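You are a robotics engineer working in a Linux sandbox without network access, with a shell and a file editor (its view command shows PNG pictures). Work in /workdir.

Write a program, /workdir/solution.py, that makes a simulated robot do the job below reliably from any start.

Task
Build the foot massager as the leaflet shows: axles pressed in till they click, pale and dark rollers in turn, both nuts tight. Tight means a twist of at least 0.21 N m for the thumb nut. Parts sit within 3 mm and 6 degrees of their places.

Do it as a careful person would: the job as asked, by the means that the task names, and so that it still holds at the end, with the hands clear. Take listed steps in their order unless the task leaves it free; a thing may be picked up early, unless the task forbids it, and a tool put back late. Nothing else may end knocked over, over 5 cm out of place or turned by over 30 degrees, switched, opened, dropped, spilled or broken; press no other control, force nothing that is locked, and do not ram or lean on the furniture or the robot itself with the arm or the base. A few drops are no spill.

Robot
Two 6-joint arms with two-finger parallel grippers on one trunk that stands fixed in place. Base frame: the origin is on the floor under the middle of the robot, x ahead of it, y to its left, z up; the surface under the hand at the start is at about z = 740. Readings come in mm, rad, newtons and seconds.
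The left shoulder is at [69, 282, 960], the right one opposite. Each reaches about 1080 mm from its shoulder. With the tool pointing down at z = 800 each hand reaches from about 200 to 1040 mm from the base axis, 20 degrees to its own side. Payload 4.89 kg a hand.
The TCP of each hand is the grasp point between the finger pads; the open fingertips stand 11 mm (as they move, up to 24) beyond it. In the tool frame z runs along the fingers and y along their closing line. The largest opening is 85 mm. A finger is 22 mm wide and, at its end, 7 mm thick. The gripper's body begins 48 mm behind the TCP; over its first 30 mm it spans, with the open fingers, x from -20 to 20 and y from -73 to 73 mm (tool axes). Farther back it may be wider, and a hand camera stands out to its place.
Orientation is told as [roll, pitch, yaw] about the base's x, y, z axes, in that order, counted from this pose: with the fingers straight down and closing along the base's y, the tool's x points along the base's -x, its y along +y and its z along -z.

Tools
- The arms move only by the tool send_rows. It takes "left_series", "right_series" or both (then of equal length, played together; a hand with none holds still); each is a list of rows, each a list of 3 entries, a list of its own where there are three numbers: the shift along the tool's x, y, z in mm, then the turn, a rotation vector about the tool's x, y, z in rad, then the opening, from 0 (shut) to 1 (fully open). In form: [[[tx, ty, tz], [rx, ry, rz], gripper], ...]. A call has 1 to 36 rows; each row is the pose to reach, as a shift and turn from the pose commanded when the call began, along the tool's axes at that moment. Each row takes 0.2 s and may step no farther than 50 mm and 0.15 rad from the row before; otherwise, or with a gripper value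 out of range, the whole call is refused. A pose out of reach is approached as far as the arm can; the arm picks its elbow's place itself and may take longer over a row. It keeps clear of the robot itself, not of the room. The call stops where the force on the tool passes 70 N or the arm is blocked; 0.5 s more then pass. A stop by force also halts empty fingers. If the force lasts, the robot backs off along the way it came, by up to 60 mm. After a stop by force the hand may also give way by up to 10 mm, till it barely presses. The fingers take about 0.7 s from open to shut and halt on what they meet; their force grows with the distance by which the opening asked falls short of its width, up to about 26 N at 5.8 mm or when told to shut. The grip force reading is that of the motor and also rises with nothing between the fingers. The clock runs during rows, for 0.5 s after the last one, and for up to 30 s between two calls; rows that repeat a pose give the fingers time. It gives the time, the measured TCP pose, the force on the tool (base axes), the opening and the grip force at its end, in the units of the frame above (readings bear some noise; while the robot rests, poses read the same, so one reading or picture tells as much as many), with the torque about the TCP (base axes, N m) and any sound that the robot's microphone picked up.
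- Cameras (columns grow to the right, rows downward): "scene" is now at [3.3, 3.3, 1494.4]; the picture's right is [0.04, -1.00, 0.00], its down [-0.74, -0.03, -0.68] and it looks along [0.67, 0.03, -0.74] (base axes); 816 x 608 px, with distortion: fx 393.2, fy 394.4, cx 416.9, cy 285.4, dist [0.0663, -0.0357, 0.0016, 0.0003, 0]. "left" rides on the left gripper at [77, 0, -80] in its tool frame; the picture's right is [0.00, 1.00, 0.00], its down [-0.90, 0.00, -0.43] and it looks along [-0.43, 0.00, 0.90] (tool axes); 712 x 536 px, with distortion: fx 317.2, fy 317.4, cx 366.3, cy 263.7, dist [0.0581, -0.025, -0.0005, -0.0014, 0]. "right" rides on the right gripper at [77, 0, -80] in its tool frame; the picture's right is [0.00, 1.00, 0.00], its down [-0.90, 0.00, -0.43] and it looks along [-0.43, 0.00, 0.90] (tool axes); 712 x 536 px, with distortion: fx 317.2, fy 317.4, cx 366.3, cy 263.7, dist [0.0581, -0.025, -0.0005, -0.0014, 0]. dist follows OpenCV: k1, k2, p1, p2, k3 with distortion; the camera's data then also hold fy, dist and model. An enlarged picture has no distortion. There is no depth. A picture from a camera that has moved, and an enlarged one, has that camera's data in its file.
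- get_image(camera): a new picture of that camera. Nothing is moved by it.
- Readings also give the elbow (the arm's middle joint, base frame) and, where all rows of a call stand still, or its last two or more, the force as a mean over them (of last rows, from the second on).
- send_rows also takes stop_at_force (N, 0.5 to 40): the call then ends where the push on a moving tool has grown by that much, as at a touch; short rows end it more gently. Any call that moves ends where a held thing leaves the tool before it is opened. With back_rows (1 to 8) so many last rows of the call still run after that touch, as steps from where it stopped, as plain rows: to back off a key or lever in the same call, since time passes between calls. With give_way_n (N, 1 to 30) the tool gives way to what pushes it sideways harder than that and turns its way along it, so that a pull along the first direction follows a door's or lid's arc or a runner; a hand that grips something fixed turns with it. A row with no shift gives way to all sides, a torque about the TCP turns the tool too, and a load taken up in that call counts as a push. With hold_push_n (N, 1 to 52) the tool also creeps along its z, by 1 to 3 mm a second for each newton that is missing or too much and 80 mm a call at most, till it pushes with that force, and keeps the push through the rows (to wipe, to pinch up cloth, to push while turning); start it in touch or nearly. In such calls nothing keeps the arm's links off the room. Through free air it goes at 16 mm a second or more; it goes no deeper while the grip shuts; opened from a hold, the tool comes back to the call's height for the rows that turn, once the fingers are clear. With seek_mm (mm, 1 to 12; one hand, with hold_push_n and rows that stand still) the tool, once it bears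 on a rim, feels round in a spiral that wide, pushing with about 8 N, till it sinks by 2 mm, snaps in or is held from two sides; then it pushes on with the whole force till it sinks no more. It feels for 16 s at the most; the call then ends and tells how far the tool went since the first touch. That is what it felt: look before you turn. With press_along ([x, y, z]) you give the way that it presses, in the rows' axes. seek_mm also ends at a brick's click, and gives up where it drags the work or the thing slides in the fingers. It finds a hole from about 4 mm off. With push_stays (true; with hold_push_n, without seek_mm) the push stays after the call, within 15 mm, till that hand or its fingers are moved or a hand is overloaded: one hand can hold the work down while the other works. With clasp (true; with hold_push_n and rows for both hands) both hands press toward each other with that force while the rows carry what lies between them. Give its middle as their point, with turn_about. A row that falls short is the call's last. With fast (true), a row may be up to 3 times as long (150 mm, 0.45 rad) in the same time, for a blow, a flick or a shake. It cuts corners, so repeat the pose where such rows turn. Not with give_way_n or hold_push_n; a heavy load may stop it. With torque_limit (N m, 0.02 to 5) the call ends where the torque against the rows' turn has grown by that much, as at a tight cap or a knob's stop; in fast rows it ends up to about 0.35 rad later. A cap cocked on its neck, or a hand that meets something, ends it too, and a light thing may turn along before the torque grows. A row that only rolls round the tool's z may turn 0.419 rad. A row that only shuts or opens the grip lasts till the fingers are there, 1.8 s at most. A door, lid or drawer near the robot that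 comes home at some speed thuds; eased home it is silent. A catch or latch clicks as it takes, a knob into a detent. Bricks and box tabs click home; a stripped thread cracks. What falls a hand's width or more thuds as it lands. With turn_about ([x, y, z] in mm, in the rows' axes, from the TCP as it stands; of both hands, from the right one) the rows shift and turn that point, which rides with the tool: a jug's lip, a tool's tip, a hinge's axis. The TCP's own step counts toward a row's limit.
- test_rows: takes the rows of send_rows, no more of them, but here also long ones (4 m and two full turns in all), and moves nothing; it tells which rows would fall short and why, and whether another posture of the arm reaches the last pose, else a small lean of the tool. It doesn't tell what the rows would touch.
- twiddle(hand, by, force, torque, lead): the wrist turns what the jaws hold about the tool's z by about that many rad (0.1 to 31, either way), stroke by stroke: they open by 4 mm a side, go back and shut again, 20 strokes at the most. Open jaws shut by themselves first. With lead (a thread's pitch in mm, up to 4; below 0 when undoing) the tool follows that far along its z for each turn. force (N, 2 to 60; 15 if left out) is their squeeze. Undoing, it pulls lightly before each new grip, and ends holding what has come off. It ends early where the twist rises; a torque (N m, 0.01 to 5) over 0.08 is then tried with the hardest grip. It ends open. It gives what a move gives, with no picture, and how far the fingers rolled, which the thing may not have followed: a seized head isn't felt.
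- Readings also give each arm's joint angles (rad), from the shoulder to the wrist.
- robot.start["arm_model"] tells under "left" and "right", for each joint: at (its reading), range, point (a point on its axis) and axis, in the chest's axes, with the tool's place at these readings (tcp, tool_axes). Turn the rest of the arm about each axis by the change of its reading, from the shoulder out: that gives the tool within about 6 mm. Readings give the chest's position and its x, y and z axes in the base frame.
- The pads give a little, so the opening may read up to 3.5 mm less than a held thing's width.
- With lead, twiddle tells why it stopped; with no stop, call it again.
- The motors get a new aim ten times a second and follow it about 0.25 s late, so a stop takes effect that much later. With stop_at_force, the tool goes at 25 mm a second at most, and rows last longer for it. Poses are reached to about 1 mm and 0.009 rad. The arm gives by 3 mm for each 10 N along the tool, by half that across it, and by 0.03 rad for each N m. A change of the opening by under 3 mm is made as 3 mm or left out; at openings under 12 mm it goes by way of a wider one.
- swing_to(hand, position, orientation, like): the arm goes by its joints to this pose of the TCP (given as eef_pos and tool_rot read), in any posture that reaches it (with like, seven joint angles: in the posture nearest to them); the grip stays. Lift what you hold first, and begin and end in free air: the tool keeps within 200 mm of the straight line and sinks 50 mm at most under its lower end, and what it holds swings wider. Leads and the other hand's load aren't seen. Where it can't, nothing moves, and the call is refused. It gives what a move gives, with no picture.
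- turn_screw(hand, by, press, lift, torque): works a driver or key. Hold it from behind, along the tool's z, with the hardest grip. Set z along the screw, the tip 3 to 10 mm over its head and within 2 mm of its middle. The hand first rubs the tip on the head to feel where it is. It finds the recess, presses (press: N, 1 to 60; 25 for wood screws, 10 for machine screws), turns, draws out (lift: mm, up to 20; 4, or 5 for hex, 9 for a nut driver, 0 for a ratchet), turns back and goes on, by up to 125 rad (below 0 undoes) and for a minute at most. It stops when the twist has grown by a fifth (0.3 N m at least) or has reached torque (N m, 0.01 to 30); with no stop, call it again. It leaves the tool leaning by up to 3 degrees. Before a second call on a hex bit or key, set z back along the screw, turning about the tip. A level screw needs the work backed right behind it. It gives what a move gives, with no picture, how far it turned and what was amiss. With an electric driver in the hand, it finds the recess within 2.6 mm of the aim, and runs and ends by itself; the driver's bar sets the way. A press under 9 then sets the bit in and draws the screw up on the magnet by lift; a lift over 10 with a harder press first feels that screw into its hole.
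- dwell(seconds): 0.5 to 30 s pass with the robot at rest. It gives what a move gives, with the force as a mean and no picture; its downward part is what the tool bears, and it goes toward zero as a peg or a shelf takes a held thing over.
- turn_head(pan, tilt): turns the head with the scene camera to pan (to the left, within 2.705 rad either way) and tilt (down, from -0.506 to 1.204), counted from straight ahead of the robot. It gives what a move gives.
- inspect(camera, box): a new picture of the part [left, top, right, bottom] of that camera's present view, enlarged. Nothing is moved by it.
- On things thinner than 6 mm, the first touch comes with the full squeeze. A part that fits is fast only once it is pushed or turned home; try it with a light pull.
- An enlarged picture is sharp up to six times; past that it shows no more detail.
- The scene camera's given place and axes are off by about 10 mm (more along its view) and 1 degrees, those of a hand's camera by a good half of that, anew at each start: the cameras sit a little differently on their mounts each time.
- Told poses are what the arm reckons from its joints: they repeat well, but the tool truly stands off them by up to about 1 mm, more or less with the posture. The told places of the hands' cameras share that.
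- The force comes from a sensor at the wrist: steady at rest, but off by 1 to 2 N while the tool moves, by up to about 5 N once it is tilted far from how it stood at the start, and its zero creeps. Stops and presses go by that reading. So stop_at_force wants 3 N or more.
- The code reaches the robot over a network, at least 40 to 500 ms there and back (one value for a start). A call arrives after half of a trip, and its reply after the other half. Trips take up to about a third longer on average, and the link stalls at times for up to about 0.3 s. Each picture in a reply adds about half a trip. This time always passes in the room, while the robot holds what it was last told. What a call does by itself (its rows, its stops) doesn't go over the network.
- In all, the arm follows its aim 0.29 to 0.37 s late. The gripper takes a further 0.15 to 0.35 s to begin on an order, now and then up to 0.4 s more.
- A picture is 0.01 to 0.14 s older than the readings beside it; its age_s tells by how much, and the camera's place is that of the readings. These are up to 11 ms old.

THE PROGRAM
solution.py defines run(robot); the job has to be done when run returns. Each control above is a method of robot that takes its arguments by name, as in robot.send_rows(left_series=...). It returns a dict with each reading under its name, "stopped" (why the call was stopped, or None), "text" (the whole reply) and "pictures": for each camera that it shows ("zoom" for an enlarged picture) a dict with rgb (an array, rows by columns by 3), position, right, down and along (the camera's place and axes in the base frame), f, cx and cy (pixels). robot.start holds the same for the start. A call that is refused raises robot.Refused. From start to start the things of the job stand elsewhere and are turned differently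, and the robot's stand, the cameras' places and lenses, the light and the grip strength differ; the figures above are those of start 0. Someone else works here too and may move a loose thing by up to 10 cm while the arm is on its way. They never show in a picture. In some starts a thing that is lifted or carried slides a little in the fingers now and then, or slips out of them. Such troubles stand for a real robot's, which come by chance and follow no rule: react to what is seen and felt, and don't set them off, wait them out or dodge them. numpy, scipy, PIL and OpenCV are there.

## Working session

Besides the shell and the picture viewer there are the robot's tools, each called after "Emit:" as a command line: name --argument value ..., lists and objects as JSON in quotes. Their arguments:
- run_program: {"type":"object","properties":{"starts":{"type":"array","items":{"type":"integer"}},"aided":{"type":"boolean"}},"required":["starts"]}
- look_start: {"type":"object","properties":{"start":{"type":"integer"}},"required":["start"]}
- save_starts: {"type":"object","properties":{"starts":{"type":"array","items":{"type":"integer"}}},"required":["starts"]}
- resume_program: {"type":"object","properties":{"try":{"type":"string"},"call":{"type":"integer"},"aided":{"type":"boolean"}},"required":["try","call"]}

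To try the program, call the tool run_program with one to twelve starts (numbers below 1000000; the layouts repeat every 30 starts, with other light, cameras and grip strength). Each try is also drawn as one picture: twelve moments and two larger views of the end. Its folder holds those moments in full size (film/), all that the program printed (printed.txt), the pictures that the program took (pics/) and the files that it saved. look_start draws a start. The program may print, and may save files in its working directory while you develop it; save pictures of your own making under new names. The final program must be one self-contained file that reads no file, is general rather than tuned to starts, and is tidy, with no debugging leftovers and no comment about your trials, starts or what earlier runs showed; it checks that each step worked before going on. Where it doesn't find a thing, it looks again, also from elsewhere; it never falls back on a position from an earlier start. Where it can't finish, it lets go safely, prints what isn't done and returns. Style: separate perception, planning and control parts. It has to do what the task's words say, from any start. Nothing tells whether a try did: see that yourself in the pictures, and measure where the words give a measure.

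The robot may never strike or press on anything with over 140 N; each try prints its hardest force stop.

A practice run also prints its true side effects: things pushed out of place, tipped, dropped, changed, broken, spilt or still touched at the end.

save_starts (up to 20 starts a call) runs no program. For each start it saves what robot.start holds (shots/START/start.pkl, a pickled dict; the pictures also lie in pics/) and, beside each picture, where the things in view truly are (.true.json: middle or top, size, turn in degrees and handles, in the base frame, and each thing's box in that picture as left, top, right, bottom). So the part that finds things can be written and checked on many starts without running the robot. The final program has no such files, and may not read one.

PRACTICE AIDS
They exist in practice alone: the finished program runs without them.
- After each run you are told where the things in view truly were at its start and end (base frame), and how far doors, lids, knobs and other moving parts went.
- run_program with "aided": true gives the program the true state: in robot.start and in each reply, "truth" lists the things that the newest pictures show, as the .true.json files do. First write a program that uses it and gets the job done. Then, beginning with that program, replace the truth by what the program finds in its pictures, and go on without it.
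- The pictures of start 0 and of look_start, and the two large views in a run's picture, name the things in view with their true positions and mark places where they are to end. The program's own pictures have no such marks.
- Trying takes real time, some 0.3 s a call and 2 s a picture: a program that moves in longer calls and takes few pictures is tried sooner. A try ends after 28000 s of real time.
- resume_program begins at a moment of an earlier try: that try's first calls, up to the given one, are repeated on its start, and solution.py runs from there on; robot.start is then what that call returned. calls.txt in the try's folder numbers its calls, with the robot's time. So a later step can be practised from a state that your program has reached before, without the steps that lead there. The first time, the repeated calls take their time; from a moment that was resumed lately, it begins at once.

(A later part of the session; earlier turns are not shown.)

```bash
cd /workdir; ls; ls dev runs; wc -l dev/*.py; cat dev/build.py dev/harness.py dev/m2.py
```

```text
__pycache__
ana1.py
ana2.py
ana3.py
ana4.py
ana5.py
ana6.py
corr0.pkl
corr_r0.npy
dev
montage.py
pics
runs
shots
show.py
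solution.py
start0
v
dev:
__pycache__
build.py
harness.py
m1.py
m2.py
p1_geometry.py
p2_perception.py
p3_planning.py
p4_control.py
p5_job.py
survey.py
t1.py
t2.py
t3.py
t4.py
x.py

runs:
002_start0
003_start0
004_start0
005_start0
006_start0
007_start0
008_start0
008_start1
008_start10
008_start11
008_start2
008_start3
008_start4
008_start5
008_start6
008_start7
008_start8
008_start9
009_start0
010_start0
011_start0
012_start0
013_start0
014_start0
014_start2
014_start9
    10 dev/build.py
    88 dev/harness.py
     4 dev/m1.py
     6 dev/m2.py
   385 dev/p1_geometry.py
   529 dev/p2_perception.py
   319 dev/p3_planning.py
   166 dev/p4_control.py
   393 dev/p5_job.py
    45 dev/survey.py
    32 dev/t1.py
    18 dev/t2.py
    22 dev/t3.py
    43 dev/t4.py
    75 dev/x.py
  2135 total
"""build.py [final | TRY CALL] [extra.py]"""
import sys
D='/workdir/dev/'
src=''.join(open(D+f).read() for f in ('p1_geometry.py','p2_perception.py','p3_planning.py','p4_control.py','p5_job.py'))
a=sys.argv[1:]
if a[:1]!=['final']:
    extra=open(a.pop()).read() if a and a[-1].endswith('.py') else 'def main(job): job.run()\n'
    src+=open(D+'harness.py').read()+f'RESUME = {(a[0],int(a[1])) if a else None}\n'+extra
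compile(src,'solution.py','exec')
open('/workdir/solution.py','w').write(src)


# ---------------------------------------------------------------- development harness (not in the final file)
import pickle, os, time, traceback, functools
np.set_printoptions(precision=2, suppress=True, linewidth=200)
class Stop(Exception): pass
LOG = None
def log(*a):
    print(*a, file=LOG, flush=True)
class Spy:
    def __init__(s, robot, n=0):
        s._r, s.n, s.start, s.Refused, s.t = robot, n, robot.start, robot.Refused, 0
    def __getattr__(s, name):
        f = getattr(s._r, name)
        def call(**k):
            r = f(**k); s.n += 1
            h = 'left' if 'left_series' in k or k.get('hand') == 'left' else 'right'
            if 'time' in r:
                s.t = r['time']
                opts = {a: b for a, b in k.items() if 'series' not in a and a != 'hand'}
                extra = {a: b for a, b in r.items() if not any(w in a for w in ('left', 'right', 'chest', 'head', 'text', 'time', 'stopped', 'pictures'))}
                log(f"  #{s.n} {s.t} {name[:4]} {h[0]} n{len(k.get(h + '_series', []))}", opts or '', r[h + '_eef_pos'], r[h + '_tool_rot'], 'F', r[h + '_wrist_force'], 'M', r[h + '_moment'][2], 'w', r[h + '_width'], r[h + '_gripper_force'],
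                    (r['stopped'] or '').replace('the force on the tool changed by as much as was asked; the commanded pose now lies on the row\'s line, as far along as the tool got', 'TOUCH'), extra or '')
            elif name == 'test_rows' and 'every row is in reach' not in r: log(f'  #{s.n} test', r['text'][:150])
            return r
        return call
def _spy_fn(name, fmt):
    f = globals()[name]
    def g(*a, **k):
        t = time.process_time(); r = f(*a, **k); log(f'    {name} {time.process_time() - t:.1f}s', fmt(r, *a, **k)); return r
    globals()[name] = g
def _dp(a, b): return f"d{a.p - b.p} r{turn_vector(a.R @ b.R.T) * 1000}" if a is not None else 'None'
_spy_fn('confirm_part', lambda r, part, view: f'{part.kind.name} {part.pose.p} t{np.degrees(part.pose.tilt):.0f} ' + _dp(r, part.pose))
_spy_fn('locate_held', lambda r, kind, grip, tool, views: f's{r.support:.2f} v{r.seen:.2f} ' + _dp(tool.inverse() @ r.pose, grip) + f' grip {(tool.inverse() @ r.pose).p}')
_spy_fn('track_assembly', lambda r, built, pose, views: _dp(r, pose) + (f' at {r.p}' if r else ''))
_spy_fn('find_parts', lambda r, kind, views, area, up, n: f'{kind.name} up={up} want {n}: ' + str([(p.pose.p.round().tolist(), round(np.degrees(p.pose.tilt))) for p in r]))
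_spy_fn('calibrate', lambda r, *a: f'{r[0].p} {r[2]:.2f}')
_spy_fn('plan_placements', lambda r, *a: ' '.join(f'({tool_yaw(a[1], p.seated):.2f} {p.short:.0f} {p.cost:.1f})' for p in r[:3]))
_spy_fn('seated_match', lambda m, seat, built, rail, views: f'{seat} s{m.support:.2f} v{m.seen:.2f} c{colour_share(seat.kind, m.pose, views):.2f} d{m.pose.p - (rail @ seat.pose).p}')
_spy_fn('track_level', lambda m, shape, pose, views, along, across, twist: f'{along:.0f} s{m.support:.2f} v{m.seen:.2f}')
_spy_fn('find_rail', lambda m, shape, views: f's{m.support:.2f} v{m.seen:.2f} {m.pose.p}')
_look = Arm.look
def _look2(s):
    a = s.aim; v = _look(s); log(f'  #{s.robot.n} look', _dp(s.tool, a)); SHOTS.append((s.robot.n, v.told.p, s.tool.p, s.tool.R)); return v
SHOTS = []
Arm.look = _look2
_init = Setback.__init__
def _init2(s, *a): log('!! SETBACK', *a); _init(s, *a)
Setback.__init__ = _init2
KIND_BY_NAME = {k.name: k for k in KINDS + (COVER,)}
class _P(pickle.Pickler):
    def persistent_id(s, o):
        if isinstance(o, Kind): return ('kind', o.name)
        if isinstance(o, Spy): return ('robot', '')
        if isinstance(o, type) and globals().get(o.__name__) is o and o.__module__ == Pose.__module__: return ('class', o.__name__)
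class _U(pickle.Unpickler):
    robot = None
    def persistent_load(s, pid): return KIND_BY_NAME[pid[1]] if pid[0] == 'kind' else globals()[pid[1]] if pid[0] == 'class' else s.robot
def checkpoint(job):
    os.makedirs('state', exist_ok=True)
    with open(f'state/{job.robot.n}.pkl', 'wb') as f: _P(f).dump(job)
def restore(path, robot=None):
    u = _U(open(path, 'rb')); u.robot = robot; return u.load()
_fill = Job.fill
def _fill2(s, seat):
    log(f'== {seat} (call {s.robot.n}, t {s.robot.t})'); checkpoint(s); return _fill(s, seat)
Job.fill = _fill2
_recover = Job.recover
def _recover2(s, seat):
    log(f'== recover {seat} (call {s.robot.n}, t {s.robot.t})'); checkpoint(s); return _recover(s, seat)
Job.recover = _recover2
_tighten = Job.tighten
def _tighten2(s, seat):
    log(f'== tighten {seat} (call {s.robot.n}, t {s.robot.t})'); checkpoint(s); return _tighten(s, seat)
Job.tighten = _tighten2
def run(robot):
    global LOG
    LOG = open('log.txt', 'w')
    if RESUME:
        spy = Spy(robot, RESUME[1]); job = restore(f'/workdir/runs/{RESUME[0]}/state/{RESUME[1]}.pkl', spy)
    else:
        spy = Spy(robot); job = Job(spy)
    try:
        main(job)
    except Stop:
        checkpoint(job); print('stopped at call', spy.n)
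    except Exception:
        checkpoint(job); log(traceback.format_exc()); print(traceback.format_exc()[-300:], 'call', spy.n)
ATTEMPTS = 6
def main(job):
    job.keep_trying(job.get_bearings)
    for seat in leaflet_steps()[15:]:
        job.keep_trying(lambda: job.complete(seat), lambda: job.recover(seat))
    job.withdraw()
```

```bash
cd /workdir; cat dev/p1_geometry.py
```

```text
"""Builds the foot massager as its leaflet shows.

Order of work: three axles, four layers of pale and dark rollers, two sleeves, the drilled rail, two nuts.
The file has five parts: geometry and part models, perception, planning, control, and the job itself.
Lengths are in mm, angles in rad, poses in the base frame unless a name says otherwise.
"""

from dataclasses import dataclass, field

import cv2
import numpy as np
from scipy.optimize import least_squares
from scipy.spatial import cKDTree
from scipy.spatial.transform import Rotation

# ======================================================================================================
# Geometry and part models
# ======================================================================================================

X, Y, Z = np.eye(3)
POINTING_DOWN = np.diag([-1.0, 1.0, -1.0])


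def turn(vector):
    return Rotation.from_rotvec(vector).as_matrix()


def turn_vector(matrix):
    return Rotation.from_matrix(matrix).as_rotvec()


def unit(vectors):
    return vectors / np.maximum(np.linalg.norm(vectors, axis=-1, keepdims=True), 1e-9)


def angle_between(a, b):
    return float(np.arctan2(np.linalg.norm(np.cross(a, b)), a @ b))


def swing(a, b):
    """The shortest turn that takes the unit vector a to b."""
    axis = np.cross(a, b)
    return turn(unit(axis if np.linalg.norm(axis) > 1e-7 else np.cross(a, Y)) * angle_between(a, b))


def wrap(angle):
    return (angle + np.pi) % (2 * np.pi) - np.pi


def lattice(*axes):
    """All combinations of the given values, one to a row."""
    return np.stack(np.meshgrid(*axes, indexing="ij"), -1).reshape(-1, len(axes)).astype(float)


def span(half, step):
    """Evenly spaced values from -half to half, zero among them."""
    count = int(round(half / step))
    return np.arange(-count, count + 1) * step


class Pose:
    """A place p and a set of axes R. `pose @ other` chains poses or carries points."""

    def __init__(self, p=(0.0, 0.0, 0.0), R=np.eye(3)):
        self.p, self.R = np.array(p, float), np.array(R, float)

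    def __matmul__(self, other):
        if isinstance(other, Pose):
            return Pose(self.p + self.R @ other.p, self.R @ other.R)
        return np.asarray(other, float) @ self.R.T + self.p

    def inverse(self):
        return Pose(-self.R.T @ self.p, self.R.T)

    def shifted(self, by):
        return Pose(self.p + by, self.R)

    def at_height(self, z):
        return Pose((*self.p[:2], z), self.R)

    def backed(self, by):
        return self.shifted(-by * self.axis)

    @property
    def axis(self):
        return self.R[:, 2]

    @property
    def heading(self):
        return float(np.arctan2(self.R[1, 0], self.R[0, 0]))

    @property
    def tilt(self):
        return angle_between(self.axis, Z)


@dataclass
class Shape:
    """What a camera can see of a part. Every round feature runs along the part's z, in its plane y = 0.

    edges: rows of point, outward direction, the normals of the two faces that meet there, and +1 where the
           picture is known to get brighter outward (else 0)
    walls: (x, radius, bottom, top) of the cylinders whose contours show
    posts: (x, radius, bottom, top) of the cylinders that fill space
    slabs: (half length, half width, bottom, top) of the boxes that fill space
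    """
    edges: np.ndarray = field(default_factory=lambda: np.zeros((0, 13)))
    walls: tuple = ()
    posts: tuple = ()
    slabs: tuple = ()

    def __add__(self, other):
        return Shape(np.vstack([self.edges, other.edges]), self.walls + other.walls,
                     self.posts + other.posts, self.slabs + other.slabs)

    def at(self, x=0.0, z=0.0):
        """The same shape, moved within its own frame."""
        edges = self.edges.copy()
        edges[:, :3] += (x, 0.0, z)
        walls, posts = (tuple((c + x, r, low + z, high + z) for c, r, low, high in group)
                        for group in (self.walls, self.posts))
        return Shape(edges, walls, posts, tuple((a, b, low + z, high + z) for a, b, low, high in self.slabs))

    def unseen(self):
        """The same shape as something that only hides others."""
        return Shape(posts=self.posts, slabs=self.slabs)

    def pieces(self):
        """Points on the surface, one array for each convex piece."""
        pieces = []
        for x, radius, low, high in self.posts:
            a, z = lattice(np.linspace(0, 2 * np.pi, 6 + int(radius), endpoint=False),
                           np.linspace(low, high, 2 + int((high - low) / 8))).T
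            pieces.append(np.column_stack([x + radius * np.cos(a), radius * np.sin(a), z]))
        for length, width, low, high in self.slabs:
            pieces.append(lattice(np.linspace(-length, length, 40), np.linspace(-width, width, 7), (low, high)))
        return pieces

    def surface(self):
        return np.vstack(self.pieces())

    def outline(self, eye):
        """The edges that show from a point: their points, outward directions, tangents and signs."""
        point, outward, face_a, face_b, sign = np.split(self.edges, [3, 6, 9, 12], axis=1)
        sight = unit(eye - point)
        facing = np.maximum((sight * face_a).sum(1), (sight * face_b).sum(1)) > 0.1
        rows = [np.hstack([point, outward, np.cross(Z, outward), sign])[facing]]
        for x, radius, low, high in self.walls:
            distance = np.hypot(eye[0] - x, eye[1])
            if distance < 1.5 * radius:
                continue
            heights = np.linspace(low, high, 3 + int((high - low) / 6))
            for side in (-1, 1):
                a = np.arctan2(eye[1], eye[0] - x) + side * np.arccos(radius / distance)
                out = np.array([np.cos(a), np.sin(a), 0.0])
                rows.append([[*(x * X + radius * out + z * Z), *out, *Z, 0.0] for z in heights])
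        rows = np.vstack(rows)
        rows = rows[~self._hidden(rows[:, :3], eye)]
        return rows[:, :3], rows[:, 3:6], rows[:, 6:9], rows[:, 9]

    def _hidden(self, points, eye):
        """Which points have some of the shape's own bulk between them and the eye."""
        rays = eye - points + 1e-9

        def within(k, low, high):
            return np.sort([(low - points[:, k]) / rays[:, k], (high - points[:, k]) / rays[:, k]], axis=0)

        def crossed(*stretches):
            enter, leave = np.array(stretches).transpose(1, 0, 2)
            return np.maximum(enter.max(0), 0.0) < np.minimum(leave.min(0), 1.0)

        hidden = np.zeros(len(points), bool)
        for x, radius, low, high in self.posts:
            offset, flat = points[:, :2] - (x, 0.0), rays[:, :2]
            a, b = (flat ** 2).sum(1), (offset * flat).sum(1)
            root = np.sqrt(np.maximum(b * b - a * ((offset ** 2).sum(1) - (radius - 0.4) ** 2), 0.0))
            rim = min(1.3, (high - low) / 3)
            hidden |= crossed([(-b - root) / a, (-b + root) / a], within(2, low + rim, high - rim))
        for length, width, low, high in self.slabs:
            hidden |= crossed(within(0, 0.4 - length, length - 0.4), within(1, 0.4 - width, width - 0.4),
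                              within(2, low + 0.4, high - 0.4))
        return hidden


FLAT, SIDE, BEVEL, SINK = (0.0, 1.0), (1.0, 0.0), (0.707, 0.707), (-0.707, 0.707)   # (radial, axial) normals


def ring(radius, height, face_a=FLAT, face_b=FLAT, sign=0.0):
    """A circular edge. Below the part's middle its faces are taken to look downward."""
    a = np.linspace(0, 2 * np.pi, int(16 + 1.3 * radius), endpoint=False)
    out = np.column_stack([np.cos(a), np.sin(a), 0 * a])
    faces = [radial * out + np.copysign(axial, height) * Z for radial, axial in (face_a, face_b)]
    return Shape(np.column_stack([radius * out + height * Z, out, *faces, np.full(len(a), sign)]))


def both_ends(*rings):
    return sum((ring(radius, side * height, *rest) for radius, height, *rest in rings for side in (1, -1)), Shape())


def cylinder(radius, low, high):
    body = ((0.0, radius, low, high),)
    return Shape(walls=body, posts=body)


def slab(length, width, height):
    """A box with its origin in the middle of its top face; the edges of that face show."""
    rows = []
    for out, along, reach, half in ((Y, X, width, length), (X, Y, length, width)):
        for side, s in lattice((-1, 1), span(half - 4, 6)):
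            rows.append([*(side * reach * out + s * along), *(side * out), *Z, *Z, 0.0])
    return Shape(np.array(rows), slabs=((length, width, -height, 0.0),))


@dataclass(eq=False)
class Kind:
    """A kind of turned part; its origin is halfway along its axis."""
    name: str
    shape: Shape
    length: float
    width: float
    count: int
    reversible: bool

    @property
    def slender(self):
        return self.length > 3 * self.width


ROLLER_BORE = ((6.6, 10.8, SINK, SINK, 1.0), (7.8, 12.0))
PALE = Kind("pale roller", both_ends(*ROLLER_BORE, (18.0, 12.0, FLAT, BEVEL), (21.0, 9.0, BEVEL, SIDE))
            + cylinder(21.0, -9.0, 9.0) + cylinder(18.0, -12.0, 12.0).unseen(), 24.0, 42.0, 6, True)
DARK = Kind("dark roller", both_ends(*ROLLER_BORE, (18.7, 12.0, FLAT, SIDE))
            + cylinder(20.0, -9.0, 9.0) + cylinder(18.7, -12.0, 12.0).unseen(), 24.0, 42.0, 6, True)
SLEEVE = Kind("sleeve", both_ends((4.6, 50.0, SINK, SINK, 1.0), (5.6, 51.0), (9.0, 50.5, BEVEL, SIDE))
              + cylinder(9.0, -51.0, 51.0), 102.0, 18.0, 2, True)
AXLE = Kind("axle", ring(4.0, 62.0, FLAT, BEVEL) + ring(6.0, 60.0, BEVEL, SIDE) + cylinder(6.0, -49.0, 60.0)
            + ring(9.8, 0.0, FLAT, SIDE).at(z=-49.0) + ring(9.8, -52.0, FLAT, SIDE)
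            + cylinder(9.8, -52.0, -49.0).unseen() + cylinder(6.0, -62.0, -52.0), 124.0, 12.0, 3, False)
NUT = Kind("nut", both_ends((4.3, 10.0, FLAT, FLAT, 1.0)) + ring(14.0, 10.0, FLAT, BEVEL)
           + ring(11.0, -10.0, FLAT, SIDE) + ring(15.6, -4.0, FLAT, SIDE) + cylinder(15.8, -4.0, 8.0)
           + cylinder(11.0, -10.0, 10.0).unseen(), 20.0, 32.0, 2, False)
KINDS = (SLEEVE, DARK, PALE, NUT, AXLE)
STANDS = {SLEEVE: cylinder(4.0, 0.0, 22.0), AXLE: cylinder(11.0, 0.0, 11.0)}    # what they stand on, on the boards

TABLE = 740.0
BOARD = TABLE + 8.0
LEAFLET_WIDTH = 420.0
RAIL_LENGTH, RAIL_WIDTH, RAIL_HEIGHT = 260.0, 52.0, 18.0
AXLE_SEATS, ROD_SEATS = (-52.0, 0.0, 52.0), (-108.0, 108.0)

# Heights over the top face of the rod rail.
AXLE_STUB, AXLE_COLLAR = 10.0, 3.0
AXLE_TOP, ROD_TOP = AXLE.length - AXLE_STUB, 134.0
COVER_TOP = SLEEVE.length + RAIL_HEIGHT

RAIL = slab(RAIL_LENGTH / 2, RAIL_WIDTH / 2, RAIL_HEIGHT)
ROD = ring(3.0, ROD_TOP, FLAT, BEVEL) + cylinder(4.0, 0.0, ROD_TOP - 1.0)
ROD_RAIL_HOLES = tuple((x, 6.0) for x in AXLE_SEATS)
DRILLED_RAIL_HOLES = tuple((x, 6.7) for x in AXLE_SEATS) + tuple((x, 4.7) for x in ROD_SEATS)


def hole(radius):
    return ring(radius, 0.0, sign=1.0)


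ROD_RAIL = sum([hole(r).at(x) for x, r in ROD_RAIL_HOLES] + [ROD.at(x) for x in ROD_SEATS], RAIL)
DRILLED_RAIL = sum((hole(r).at(x) for x, r in DRILLED_RAIL_HOLES), RAIL)
COVER = Kind("drilled rail", DRILLED_RAIL.at(z=RAIL_HEIGHT / 2), RAIL_HEIGHT, RAIL_WIDTH, 1, True)


@dataclass(eq=False)
class Part:
    kind: Kind
    pose: Pose

    def surface(self):
        return self.pose @ self.kind.shape.surface()


@dataclass(frozen=True)
class Seat:
    """Where a part belongs: its origin's place along the rod rail and over that rail's top face."""
    kind: Kind
    x: float
    z: float

    @property
    def shape(self):
        return self.kind.shape.at(self.x, self.z)

    @property
    def pose(self):
        return Pose((self.x, 0.0, self.z))

    @property
    def stroke(self):
        """How far the part travels from meeting its hole, axle or rod until it is seated."""
        mouth = {AXLE: 0.0, PALE: AXLE_TOP, DARK: AXLE_TOP}.get(self.kind, ROD_TOP)
        return mouth - (self.z - self.kind.length / 2)

    def __str__(self):
        side = "middle" if self.x == 0 else "left" if self.x > 0 else "right"
        layer = f" of layer {int(self.z // PALE.length) + 1}" if self.kind in (PALE, DARK) else ""
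        return self.kind.name if self.kind is COVER else f"{side} {self.kind.name}{layer}"


def leaflet_steps():
    """The seats in the order in which the leaflet fills them."""
    seats = [Seat(AXLE, x, AXLE.length / 2 - AXLE_STUB) for x in AXLE_SEATS]
    for layer in range(4):
        for column, x in enumerate(AXLE_SEATS):
            seats.append(Seat((PALE, DARK)[(layer + column) % 2], x, AXLE_COLLAR + (layer + 0.5) * PALE.length))
    seats += [Seat(SLEEVE, x, SLEEVE.length / 2) for x in ROD_SEATS]
    seats.append(Seat(COVER, 0.0, COVER_TOP - RAIL_HEIGHT / 2))
    return seats + [Seat(NUT, x, COVER_TOP + NUT.length / 2) for x in ROD_SEATS]


FULL_OPENING = 85.0
PALM = -48.0


def fingertip(opening):
    """How far the fingertips stand beyond the TCP; they swing back on their links as the jaws open."""
    return 24.5 - 54.0 * (1 - np.sqrt(1 - (opening / 114.3 - 0.087) ** 2))


def gripper_boxes(opening):
    """The gripper as boxes in the tool frame, each a pair of opposite corners; the fingers' boxes come first."""
    gap, tip = opening / 2, fingertip(opening)
    finger = [((-11, gap, tip - 9), (11, gap + 8, tip)),
              ((-11, gap, tip - 38), (11, gap + 15, tip - 9)),
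              ((-15, gap, tip - 48), (15, gap + 30, tip - 36)),
              ((-20, min(gap, 20), PALM), (20, 55 + gap * 0.42, min(tip - 48, -34)))]
    mirrored = [((a[0], -b[1], a[2]), (b[0], -a[1], b[2])) for a, b in finger]
    body = [((-20, -73, -78), (20, 73, PALM)), ((-40, -55, -260), (40, 55, -78)),
            ((-62, -20, -133), (-35, 20, -89)), ((35, -17, -120), (101, 17, -71))]
    return np.array(finger + mirrored + body, float)


def gripper_points(opening):
    """Points on the gripper in the tool frame, one array for each of its boxes."""
    return [lattice(*np.linspace(low, high, 3).T) for low, high in gripper_boxes(opening)]


def tool_axes(yaw, axis=-Z):
    """The tool's axes when it points along `axis`; at yaw 0 its camera is on the side of the robot."""
    return swing(-Z, axis) @ turn(Z * yaw) @ POINTING_DOWN


LEFT, RIGHT = 1, -1
WRIST_RADIUS = 50.0
ARM_LENGTH = 808.0


def shoulder(side):
    return np.array([60.0, side * 420.0, 960.0])


def arm_plane(side, tool):
    """The point where an arm's last two joints meet, and the heading of the plane in which that arm folds."""
    wrist = tool.backed(242.0).p
    dx, dy, _ = wrist - shoulder(side)
    return wrist, np.arctan2(dy, dx) + side * np.arcsin(133.0 / max(np.hypot(dx, dy), 133.0))


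def wrist_balls(side, tool):
    """Centres of balls of WRIST_RADIUS that fill an arm's wrist."""
    wrist, heading = arm_plane(side, tool)
    across = turn(Z * heading) @ Y
    back = unit(np.cross(across, tool.axis))
    return wrist + np.array([(0, 0), (60, 0), (115, 0), (100, 65), (100, 130)]) @ [back, side * across]


def within_reach(side, tool):
    """The same pose, drawn in toward the shoulder if the arm is too short for it."""
    wrist, heading = arm_plane(side, tool)
    ahead = turn(Z * heading) @ X
    stretch = wrist + 100.0 * unit(np.cross(np.cross(Z, ahead), tool.axis)) - shoulder(side)
    return tool.shifted(-max(0.0, stretch @ ahead - np.sqrt(max(ARM_LENGTH ** 2 - stretch[2] ** 2, 0.0))) * ahead)


def tool_yaw(side, tool):
    """The tool's yaw, counted so that the wrist's dead angle is never crossed between two values."""
    heading = arm_plane(side, tool)[1]
    return heading + wrap(Pose(R=swing(tool.axis, -Z) @ tool.R @ POINTING_DOWN).heading - heading)
```

```bash
cd /workdir; cat dev/p5_job.py
```

```text
# ======================================================================================================
# The job
# ======================================================================================================

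ATTEMPTS = 12
TIGHTENING_TORQUE, PROOF_TORQUE = 0.32, 0.27    # N m; a nut counts as tight from 0.21


class Job:
    def __init__(self, robot):
        self.robot = robot
        self.arms = {side: Arm(robot, side) for side in (RIGHT, LEFT)}
        self.first_views = [arm.view_of(robot.start["pictures"][arm.name]) for arm in self.arms.values()]
        self.scene = None
        self.working = None     # the arm whose turn it is
        self.out = set()        # the sides whose arms are out over the table
        self.secured = set()    # axles that have clicked and nuts that are tight

    # ------------------------------------------------------------------------------------- getting about

    def take_turn(self, side):
        """Gives the table to one arm; the other one parks."""
        if -side in self.out:
            self.park(self.arms[-side])
        self.out.add(side)
        self.working = self.arms[side]
        return self.working

    def park(self, arm):
        self.travel(arm, parking_pose(self.scene.middle, arm.side), FULL_OPENING)
        self.out.discard(arm.side)

    def way_to(self, arm, goal):
        opening = arm.held.kind.width if arm.held else FULL_OPENING
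        return route(self.scene, arm.side, arm.aim, goal, opening, arm.load())

    def travel(self, arm, goal, opening=None):
        """Up, across, and carefully down to a pose; the jaws change on the way across."""
        corners = self.way_to(arm, goal)
        if arm.held:
            corners.insert(0, arm.aim.shifted(np.clip(corners[0].p[2] - arm.aim.p[2], 0.0, 14.0) * Z))
        if opening is not None and opening != arm.opening:
            arm.move(*corners[:-1])
            corners, arm.opening = corners[-1:], opening
        arm.move(*corners)
        if arm.aim.p[2] > goal.p[2] + 1.0 and arm.feel(goal) > 0.0:
            raise Setback("something was in the hand's way")

    def can_travel(self, arm, goal, *further):
        return arm.reaches(*self.way_to(arm, goal), goal, *further)

    # ------------------------------------------------------------------------------------ looking around

    def find_rails(self):
        """Rough poses of the rod rail and the drilled rail, seen from where the hands start or from elsewhere."""
        shapes = (ROD_RAIL, DRILLED_RAIL)
        views, self.first_views = self.first_views, []
        matches = [find_rail(shape, views) for shape in shapes]
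        for side, x, y in ((RIGHT, 600.0, -60.0), (RIGHT, 720.0, -140.0), (LEFT, 600.0, 120.0), (LEFT, 720.0, 200.0)):
            if min(match.support for match in matches) > 0.7:
                break
            for arm, goal in ((self.arms[-side], parking_pose(np.zeros(3), -side)),
                              (self.arms[side], Pose((x, y, 1080.0), tool_axes(0.0)))):
                arm.move(arm.aim.at_height(goal.p[2]), goal)
            views = [self.arms[side].look()]
            matches = [max(match, find_rail(shape, views), key=lambda m: m.support)
                       for shape, match in zip(shapes, matches)]
        if min(match.support for match in matches) < 0.5:
            raise Setback("the rails are not to be seen")
        return [match.pose for match in matches]

    def get_bearings(self):
        """Finds the rails, measures on them how each camera sits, and finds the loose parts."""
        rail, cover = self.find_rails()
        rail = rail if rail.R[1, 0] > 0 else rail @ Pose(R=turn(Z * np.pi))
        middle = np.array([*(rail.p + cover.p)[:2] / 2, TABLE])
        self.scene = scene = Scene(middle, rail, Ground(middle))
        self.out, views = {LEFT, RIGHT}, {}
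        for side in (RIGHT, LEFT):
            arm, sights = self.take_turn(side), []
            for pose in calibration_poses(middle):
                self.travel(arm, pose)
                sights.append(arm.look())
            for _ in range(2):
                correction, (scene.rail, cover), misfit = calibrate(
                    sights, [(ROD_RAIL, ROD_RAIL_HOLES, scene.rail), (DRILLED_RAIL, DRILLED_RAIL_HOLES, cover)])
            if misfit > 0.6:
                raise Setback(f"the {arm.name} camera's pictures of the rails disagree")
            arm.correction = correction
            views[side] = self.photograph(side, wide=False)
        scene.loose = [Part(COVER, cover.shifted(-RAIL_HEIGHT / 2 * Z))]
        leaflet = find_leaflet([(shots[0], shots[k]) for shots in views.values() for k in (1, 3)])
        self.find_loose(views)
        scene.fixed = np.vstack([leaflet] + [STANDS[part.kind].surface() + (*part.pose.p[:2], BOARD)
                                             for part in scene.loose if part.kind in STANDS and part.pose.tilt < 0.1])

    def photograph(self, side, wide):
        arm, views = self.take_turn(side), []
        for pose in survey_poses(self.scene.middle, side, wide):
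            self.travel(arm, pose, FULL_OPENING)
            views.append(arm.look())
        return views

    def find_loose(self, views):
        """Adds to the scene those of the missing parts that show in each side's views."""
        scene, all_views = self.scene, sum(views.values(), [])
        x, y = scene.middle[:2]
        for view in all_views:
            view.colour_map(None)
            view.cover(scene.pieces())
        if scene.missing(COVER):
            match = find_rail(DRILLED_RAIL, all_views)
            if match.support > 0.6:
                scene.loose.append(Part(COVER, match.pose.shifted(-RAIL_HEIGHT / 2 * Z)))
                for view in all_views:
                    view.cover(scene.pieces())
        for upright in (True, False):
            for kind in KINDS:
                for side, shots in views.items():
                    area = ((x - 260.0, x + 440.0), (y - 40.0 * side, y + 680.0 * side))
                    if scene.missing(kind):
                        found = find_parts(kind, shots, area, upright and kind is not NUT, scene.missing(kind))
                        scene.loose += found
                        for view in views.get(-side, []):
                            view.cover(part.pose @ piece for part in found for piece in part.kind.shape.pieces())
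        for side, shots in views.items():
            scene.ground.update(shots, (y, y + 700.0 * side))

    def take_stock(self, seat):
        """Looks the table over anew, ever more widely, until every part is accounted for."""
        scene, first = self.scene, self.working.side
        for side, wide in ((first, False), (-first, False), (-first, True), (first, True)):
            views = self.photograph(side, wide)
            if self.find_seated(seat, views[:1]) and seat not in scene.built:
                scene.built.append(seat)
            scene.loose = [part for part in scene.loose
                           if part.kind is not COVER and scene.side_of(part.pose.p) != side]
            self.find_loose({side: views})
            if not any(scene.missing(kind) for kind in (*KINDS, COVER)):
                return

    def find_seated(self, seat, views):
        """Finds the assembly again, and returns the pose of the part in that seat, or None if it is empty."""
        scene = self.scene
        others = [other for other in scene.built if other != seat]
        rail = track_assembly(others + [seat], scene.rail, views) or track_assembly(others, scene.rail, views)
        scene.rail = rail or scene.rail
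        match = seated_match(seat, others, scene.rail, views)
        return match.pose if is_there(seat.kind, match, views) else None

    # ------------------------------------------------------------------------------------ handling parts

    def choose_grasp(self, kind):
        """The best grasp in reach of any loose part of a kind; the arm at work goes on if it can."""
        scene = self.scene
        parts = [part for part in scene.loose if part.kind is kind]
        for straight in (True, False):
            grasps = []
            for part in parts:
                near_middle = abs(part.pose.p[1] - scene.middle[1]) < 120.0
                for side in (RIGHT, LEFT) if near_middle else (scene.side_of(part.pose.p),):
                    for grasp in plan_grasps(scene, part, side, straight):
                        grasp.cost += 8.0 * (side != self.working.side)
                        grasps.append(grasp)
            for grasp in sorted(grasps, key=lambda grasp: grasp.cost)[:25]:
                if self.can_travel(self.take_turn(grasp.side), grasp.tool.backed(APPROACH), grasp.tool):
                    return grasp
        raise Setback(f"no {kind.name} can be taken" if parts else f"no {kind.name} is to be seen")

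    def pick(self, grasp):
        """Takes a loose part, after a last look at it."""
        arm, part, kind = self.working, grasp.part, grasp.part.kind
        self.travel(arm, grasp.tool.backed(APPROACH), kind.width + JAW_MARGIN)
        seen = confirm_part(part, arm.look())
        if seen is None:
            raise Setback(f"the {kind.name} is no longer where it was")
        part.pose = seen
        tool = Checker(self.scene, arm.side).off_the_floor(grasp.tool, kind)
        arm.move(tool.backed(APPROACH - 15.0))
        if arm.feel(tool) > 3.0:
            raise Setback(f"the fingers met something on their way to the {kind.name}")
        arm.set_jaws(0.0)
        self.scene.loose.remove(part)
        grip = upright_grip(kind, arm.aim.inverse() @ part.pose)
        arm.held = Part(kind, Pose(grip.p * (1, 0, 1), swing(grip.axis, unit(grip.axis * (1, 0, 1))) @ grip.R))
        arm.check_hold()

    def set_down(self, arm):
        """Leaves the held part on bare table, as nearly upright as the grip allows."""
        kind, grip = arm.held.kind, arm.held.pose
        for tool in plan_set_down(self.scene, arm.side, kind, grip, arm.aim)[:12]:
            if self.can_travel(arm, tool.shifted(12.0 * Z), tool):
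                break
        else:
            raise Setback(f"there is no room to put the {kind.name} down")
        self.travel(arm, tool.shifted(12.0 * Z))
        arm.feel(tool.shifted(-1.5 * Z), force=4.0, step=2.5)
        pose = arm.aim @ grip
        if kind is not COVER:
            pose = resting_pose(kind, Pose(pose.p, swing(Z, Z if pose.tilt < 0.45 else pose.axis)))
        arm.let_go()
        self.scene.loose.append(Part(kind, pose.shifted((TABLE - (pose @ kind.shape.surface())[:, 2].min()) * Z)))

    def measure(self, seat):
        """Measures the held part and the assembly in the same pictures."""
        arm, scene, held = self.working, self.scene, self.working.held
        views = [arm.look()]
        if seat.kind is not COVER:
            mouth = scene.rail @ (seat.pose.p + (seat.stroke - seat.kind.length / 2) * Z)
            around = mouth + lattice((-14.0, 14.0), (-14.0, 14.0), [0.0])
            views.append(arm.look_closely(views[0], np.vstack([arm.tool @ held.surface(), around])))
        match = locate_held(held.kind, held.pose, arm.tool, views)
        if match.support < 0.4:
            raise Setback(f"the {held.kind.name} doesn't sit in the hand as it should")
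        held.pose = arm.tool.inverse() @ match.pose
        for view in views:
            view.cover(match.pose @ piece for piece in held.kind.shape.pieces())
        rail = track_assembly(scene.built, scene.rail, views)
        if rail is None:
            raise Setback("the rod rail is not where it was")
        scene.rail = rail

    def line_up(self, seat):
        """Brings the held part over its seat, in line with it. Returns the seated pose to command, and the plan."""
        arm, scene = self.working, self.scene
        plan = None
        for _ in range(5):
            if not fits_seat(seat.kind, arm.held.pose):
                raise Setback(f"the {seat.kind.name} has shifted in the fingers")
            if plan is None:
                plans = plan_placements(scene, arm.side, seat, arm.held.pose)[:8]
                plan = next((p for p in plans if self.can_travel(arm, viewing_pose(seat, p.seated), p.seated)), None)
                if plan is None:
                    raise Setback(f"the hand can't get at the place of the {seat}")
                self.travel(arm, viewing_pose(seat, plan.seated))
            self.measure(seat)
            wanted = seating_pose(seat, scene.rail, arm.held.pose, arm.tool.R)
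            error = turn_vector(wanted.R @ arm.tool.R.T)
            if np.linalg.norm(wanted.p - plan.seated.p) > 20.0 or np.linalg.norm(error) > 0.15:
                plan = None
            elif np.linalg.norm(error) > (0.012 if seat.kind.slender else 0.005 if seat.kind is COVER else 0.04):
                arm.move(viewing_pose(seat, Pose(wanted.p, turn(error) @ arm.aim.R)))
            else:
                foot = arm.held.pose @ (-seat.kind.length / 2 * Z)
                return Pose(wanted @ foot - arm.tool.R @ foot, arm.aim.R), plan
        raise Setback(f"the {seat.kind.name} won't line up")

    def insert(self, seat):
        """Puts the held part into its seat and lets it go. An axle is pressed in, a nut started on its thread."""
        arm, kind = self.working, seat.kind
        for _ in range(3):
            seated, plan = self.line_up(seat)
            start = seated.shifted((seat.stroke + 8.0) * Z)
            arm.move(*([start.at_height(arm.aim.p[2])] if kind is COVER else []), start)
            arm.sounds = ""
            arm.feel(seated.shifted((plan.short or -3.0) * Z), force=7.0, step=2.5 if seat.stroke < 35.0 else 5.0)
            deep_enough = seated.p[2] + plan.short + (10.5 if kind is NUT else 4.0)
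            if arm.aim.p[2] > deep_enough and kind in (AXLE, SLEEVE, COVER):
                arm.seek()
            if arm.aim.p[2] <= deep_enough:
                break
            arm.move(arm.aim.at_height(start.p[2]))
        else:
            raise Setback(f"the {seat} won't go in")
        if kind is AXLE:
            arm.feel(arm.aim.at_height(seated.p[2] - 12.0), force=30.0, step=2.0)
            if "snap" in arm.sounds:
                self.secured.add(seat)
        elif kind is NUT:
            arm.twiddle(6.0, torque=0.06)
        arm.let_go()

    def fill(self, seat):
        """Fetches a part for a seat, taking it anew as often as its way of lying needs."""
        for _ in range(5):
            self.pick(self.choose_grasp(seat.kind))
            if fits_seat(seat.kind, self.working.held.pose):
                self.insert(seat)
                if not self.find_seated(seat, [self.working.look()]):
                    raise Setback(f"the {seat} doesn't show in its place")
                self.scene.built.append(seat)
                return
            self.set_down(self.working)
        raise Setback(f"the {seat.kind.name} can't be taken the right way")

    # ---------------------------------------------------------------------------------- making parts fast

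    def press_home(self, seat):
        """Presses on an axle that hasn't clicked, with the shut fingertips."""
        arm, rail = self.working, self.scene.rail
        top = Pose(rail @ (seat.x, 0.0, AXLE_TOP), tool_axes(rail.heading + np.pi * (arm.side == LEFT)))
        top = top.backed(fingertip(0.0))
        self.travel(arm, top.backed(25.0), 0.0)
        arm.sounds = ""
        arm.feel(top.backed(-20.0), force=40.0, step=2.0)
        arm.move(top.backed(25.0))
        if "snap" not in arm.sounds:
            raise Setback(f"the {seat} doesn't click")

    def steady_frame(self, arm, seat):
        """Takes hold of the drilled rail's end, so that the frame can't turn along with the far nut."""
        def best_hold():
            checker = Checker(self.scene, arm.side)
            holds = steadying_poses(self.scene.rail, arm.side)
            return max(holds, key=lambda tool: (strain(arm.side, tool) < np.inf, checker.gap(way_out(tool), opening, 5.0)))

        opening = RAIL_WIDTH + JAW_MARGIN
        for _ in range(3):
            self.travel(arm, best_hold().backed(APPROACH), opening)
            self.find_seated(seat, [arm.look()])
            if np.linalg.norm(best_hold().backed(APPROACH).p - arm.aim.p) < 5.0:
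                break
        hold = best_hold()
        arm.move(hold.backed(APPROACH - 10.0))
        if arm.feel(hold) > 3.0:
            raise Setback("the fingers met something on their way to the frame")
        arm.set_jaws(0.0)
        if abs(arm.reading("width") - RAIL_WIDTH) > 4.0:
            raise Setback("the frame is not in the hand")

    def tighten(self, seat):
        """One hand steadies the frame while the other screws a nut down, and then tries its twist."""
        side = LEFT if seat.x > 0 else RIGHT
        self.steady_frame(self.take_turn(-side), seat)
        arm = self.working = self.arms[side]
        self.out.add(side)
        scene, yaw = self.scene, self.scene.rail.heading + np.pi * (side == LEFT)
        self.travel(arm, turning_pose(scene.rail, seat, 0.0, yaw).backed(APPROACH), NUT.width + JAW_MARGIN)
        nut = self.find_seated(seat, [arm.look()])
        if nut is None:
            scene.built.remove(seat)
            raise Setback(f"the {seat} is not on its rod")
        grip = turning_pose(scene.rail, seat, nut.p[2], yaw)
        arm.move(grip.backed(25.0))
        if arm.feel(grip) > 3.0:
            raise Setback(f"the fingers met something on their way to the {seat}")
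        for _ in range(6):
            if arm.twiddle(15.0, TIGHTENING_TORQUE):
                break
            middle = arm.aim.backed(7.0 - fingertip(NUT.width)).p[2]
            arm.move(turning_pose(scene.rail, seat, middle, tool_yaw(side, arm.aim)))
        tight = arm.resists(PROOF_TORQUE)
        arm.let_go()
        nut = self.find_seated(seat, [arm.look()])
        self.arms[-side].let_go()
        if not tight or nut is None or (scene.rail.inverse() @ nut.p)[2] > seat.z + 2.5:
            raise Setback(f"the {seat} is not tight")

    # ----------------------------------------------------------------------------------- the whole task

    def complete(self, seat):
        if seat not in self.scene.built:
            self.fill(seat)
        if seat.kind in (AXLE, NUT) and seat not in self.secured:
            (self.press_home if seat.kind is AXLE else self.tighten)(seat)
            self.secured.add(seat)

    def free_hands(self):
        """Puts down or lets go whatever the hands have, and draws them back."""
        for arm in (self.arms[side] for side in self.out):
            if arm.held:
                self.set_down(arm)
            elif arm.aim.p[2] < SKY + 20.0:
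                arm.let_go()

    def recover(self, seat):
        self.free_hands()
        self.take_stock(seat)

    def keep_trying(self, step, remedy=None):
        """Runs a step until it works, with a remedy after each setback."""
        for attempt in range(ATTEMPTS):
            try:
                if attempt and remedy:
                    remedy()
                return step()
            except (Setback, self.robot.Refused) as setback:
                print(f"Setback: {setback}.")
        raise Setback("there were too many setbacks")

    def withdraw(self):
        self.free_hands()
        for side in list(self.out):
            self.park(self.arms[side])

    def run(self):
        if self.scene is None:
            self.keep_trying(self.get_bearings)
        for seat in leaflet_steps():
            self.keep_trying(lambda: self.complete(seat), lambda: self.recover(seat))
        self.keep_trying(self.withdraw)
```

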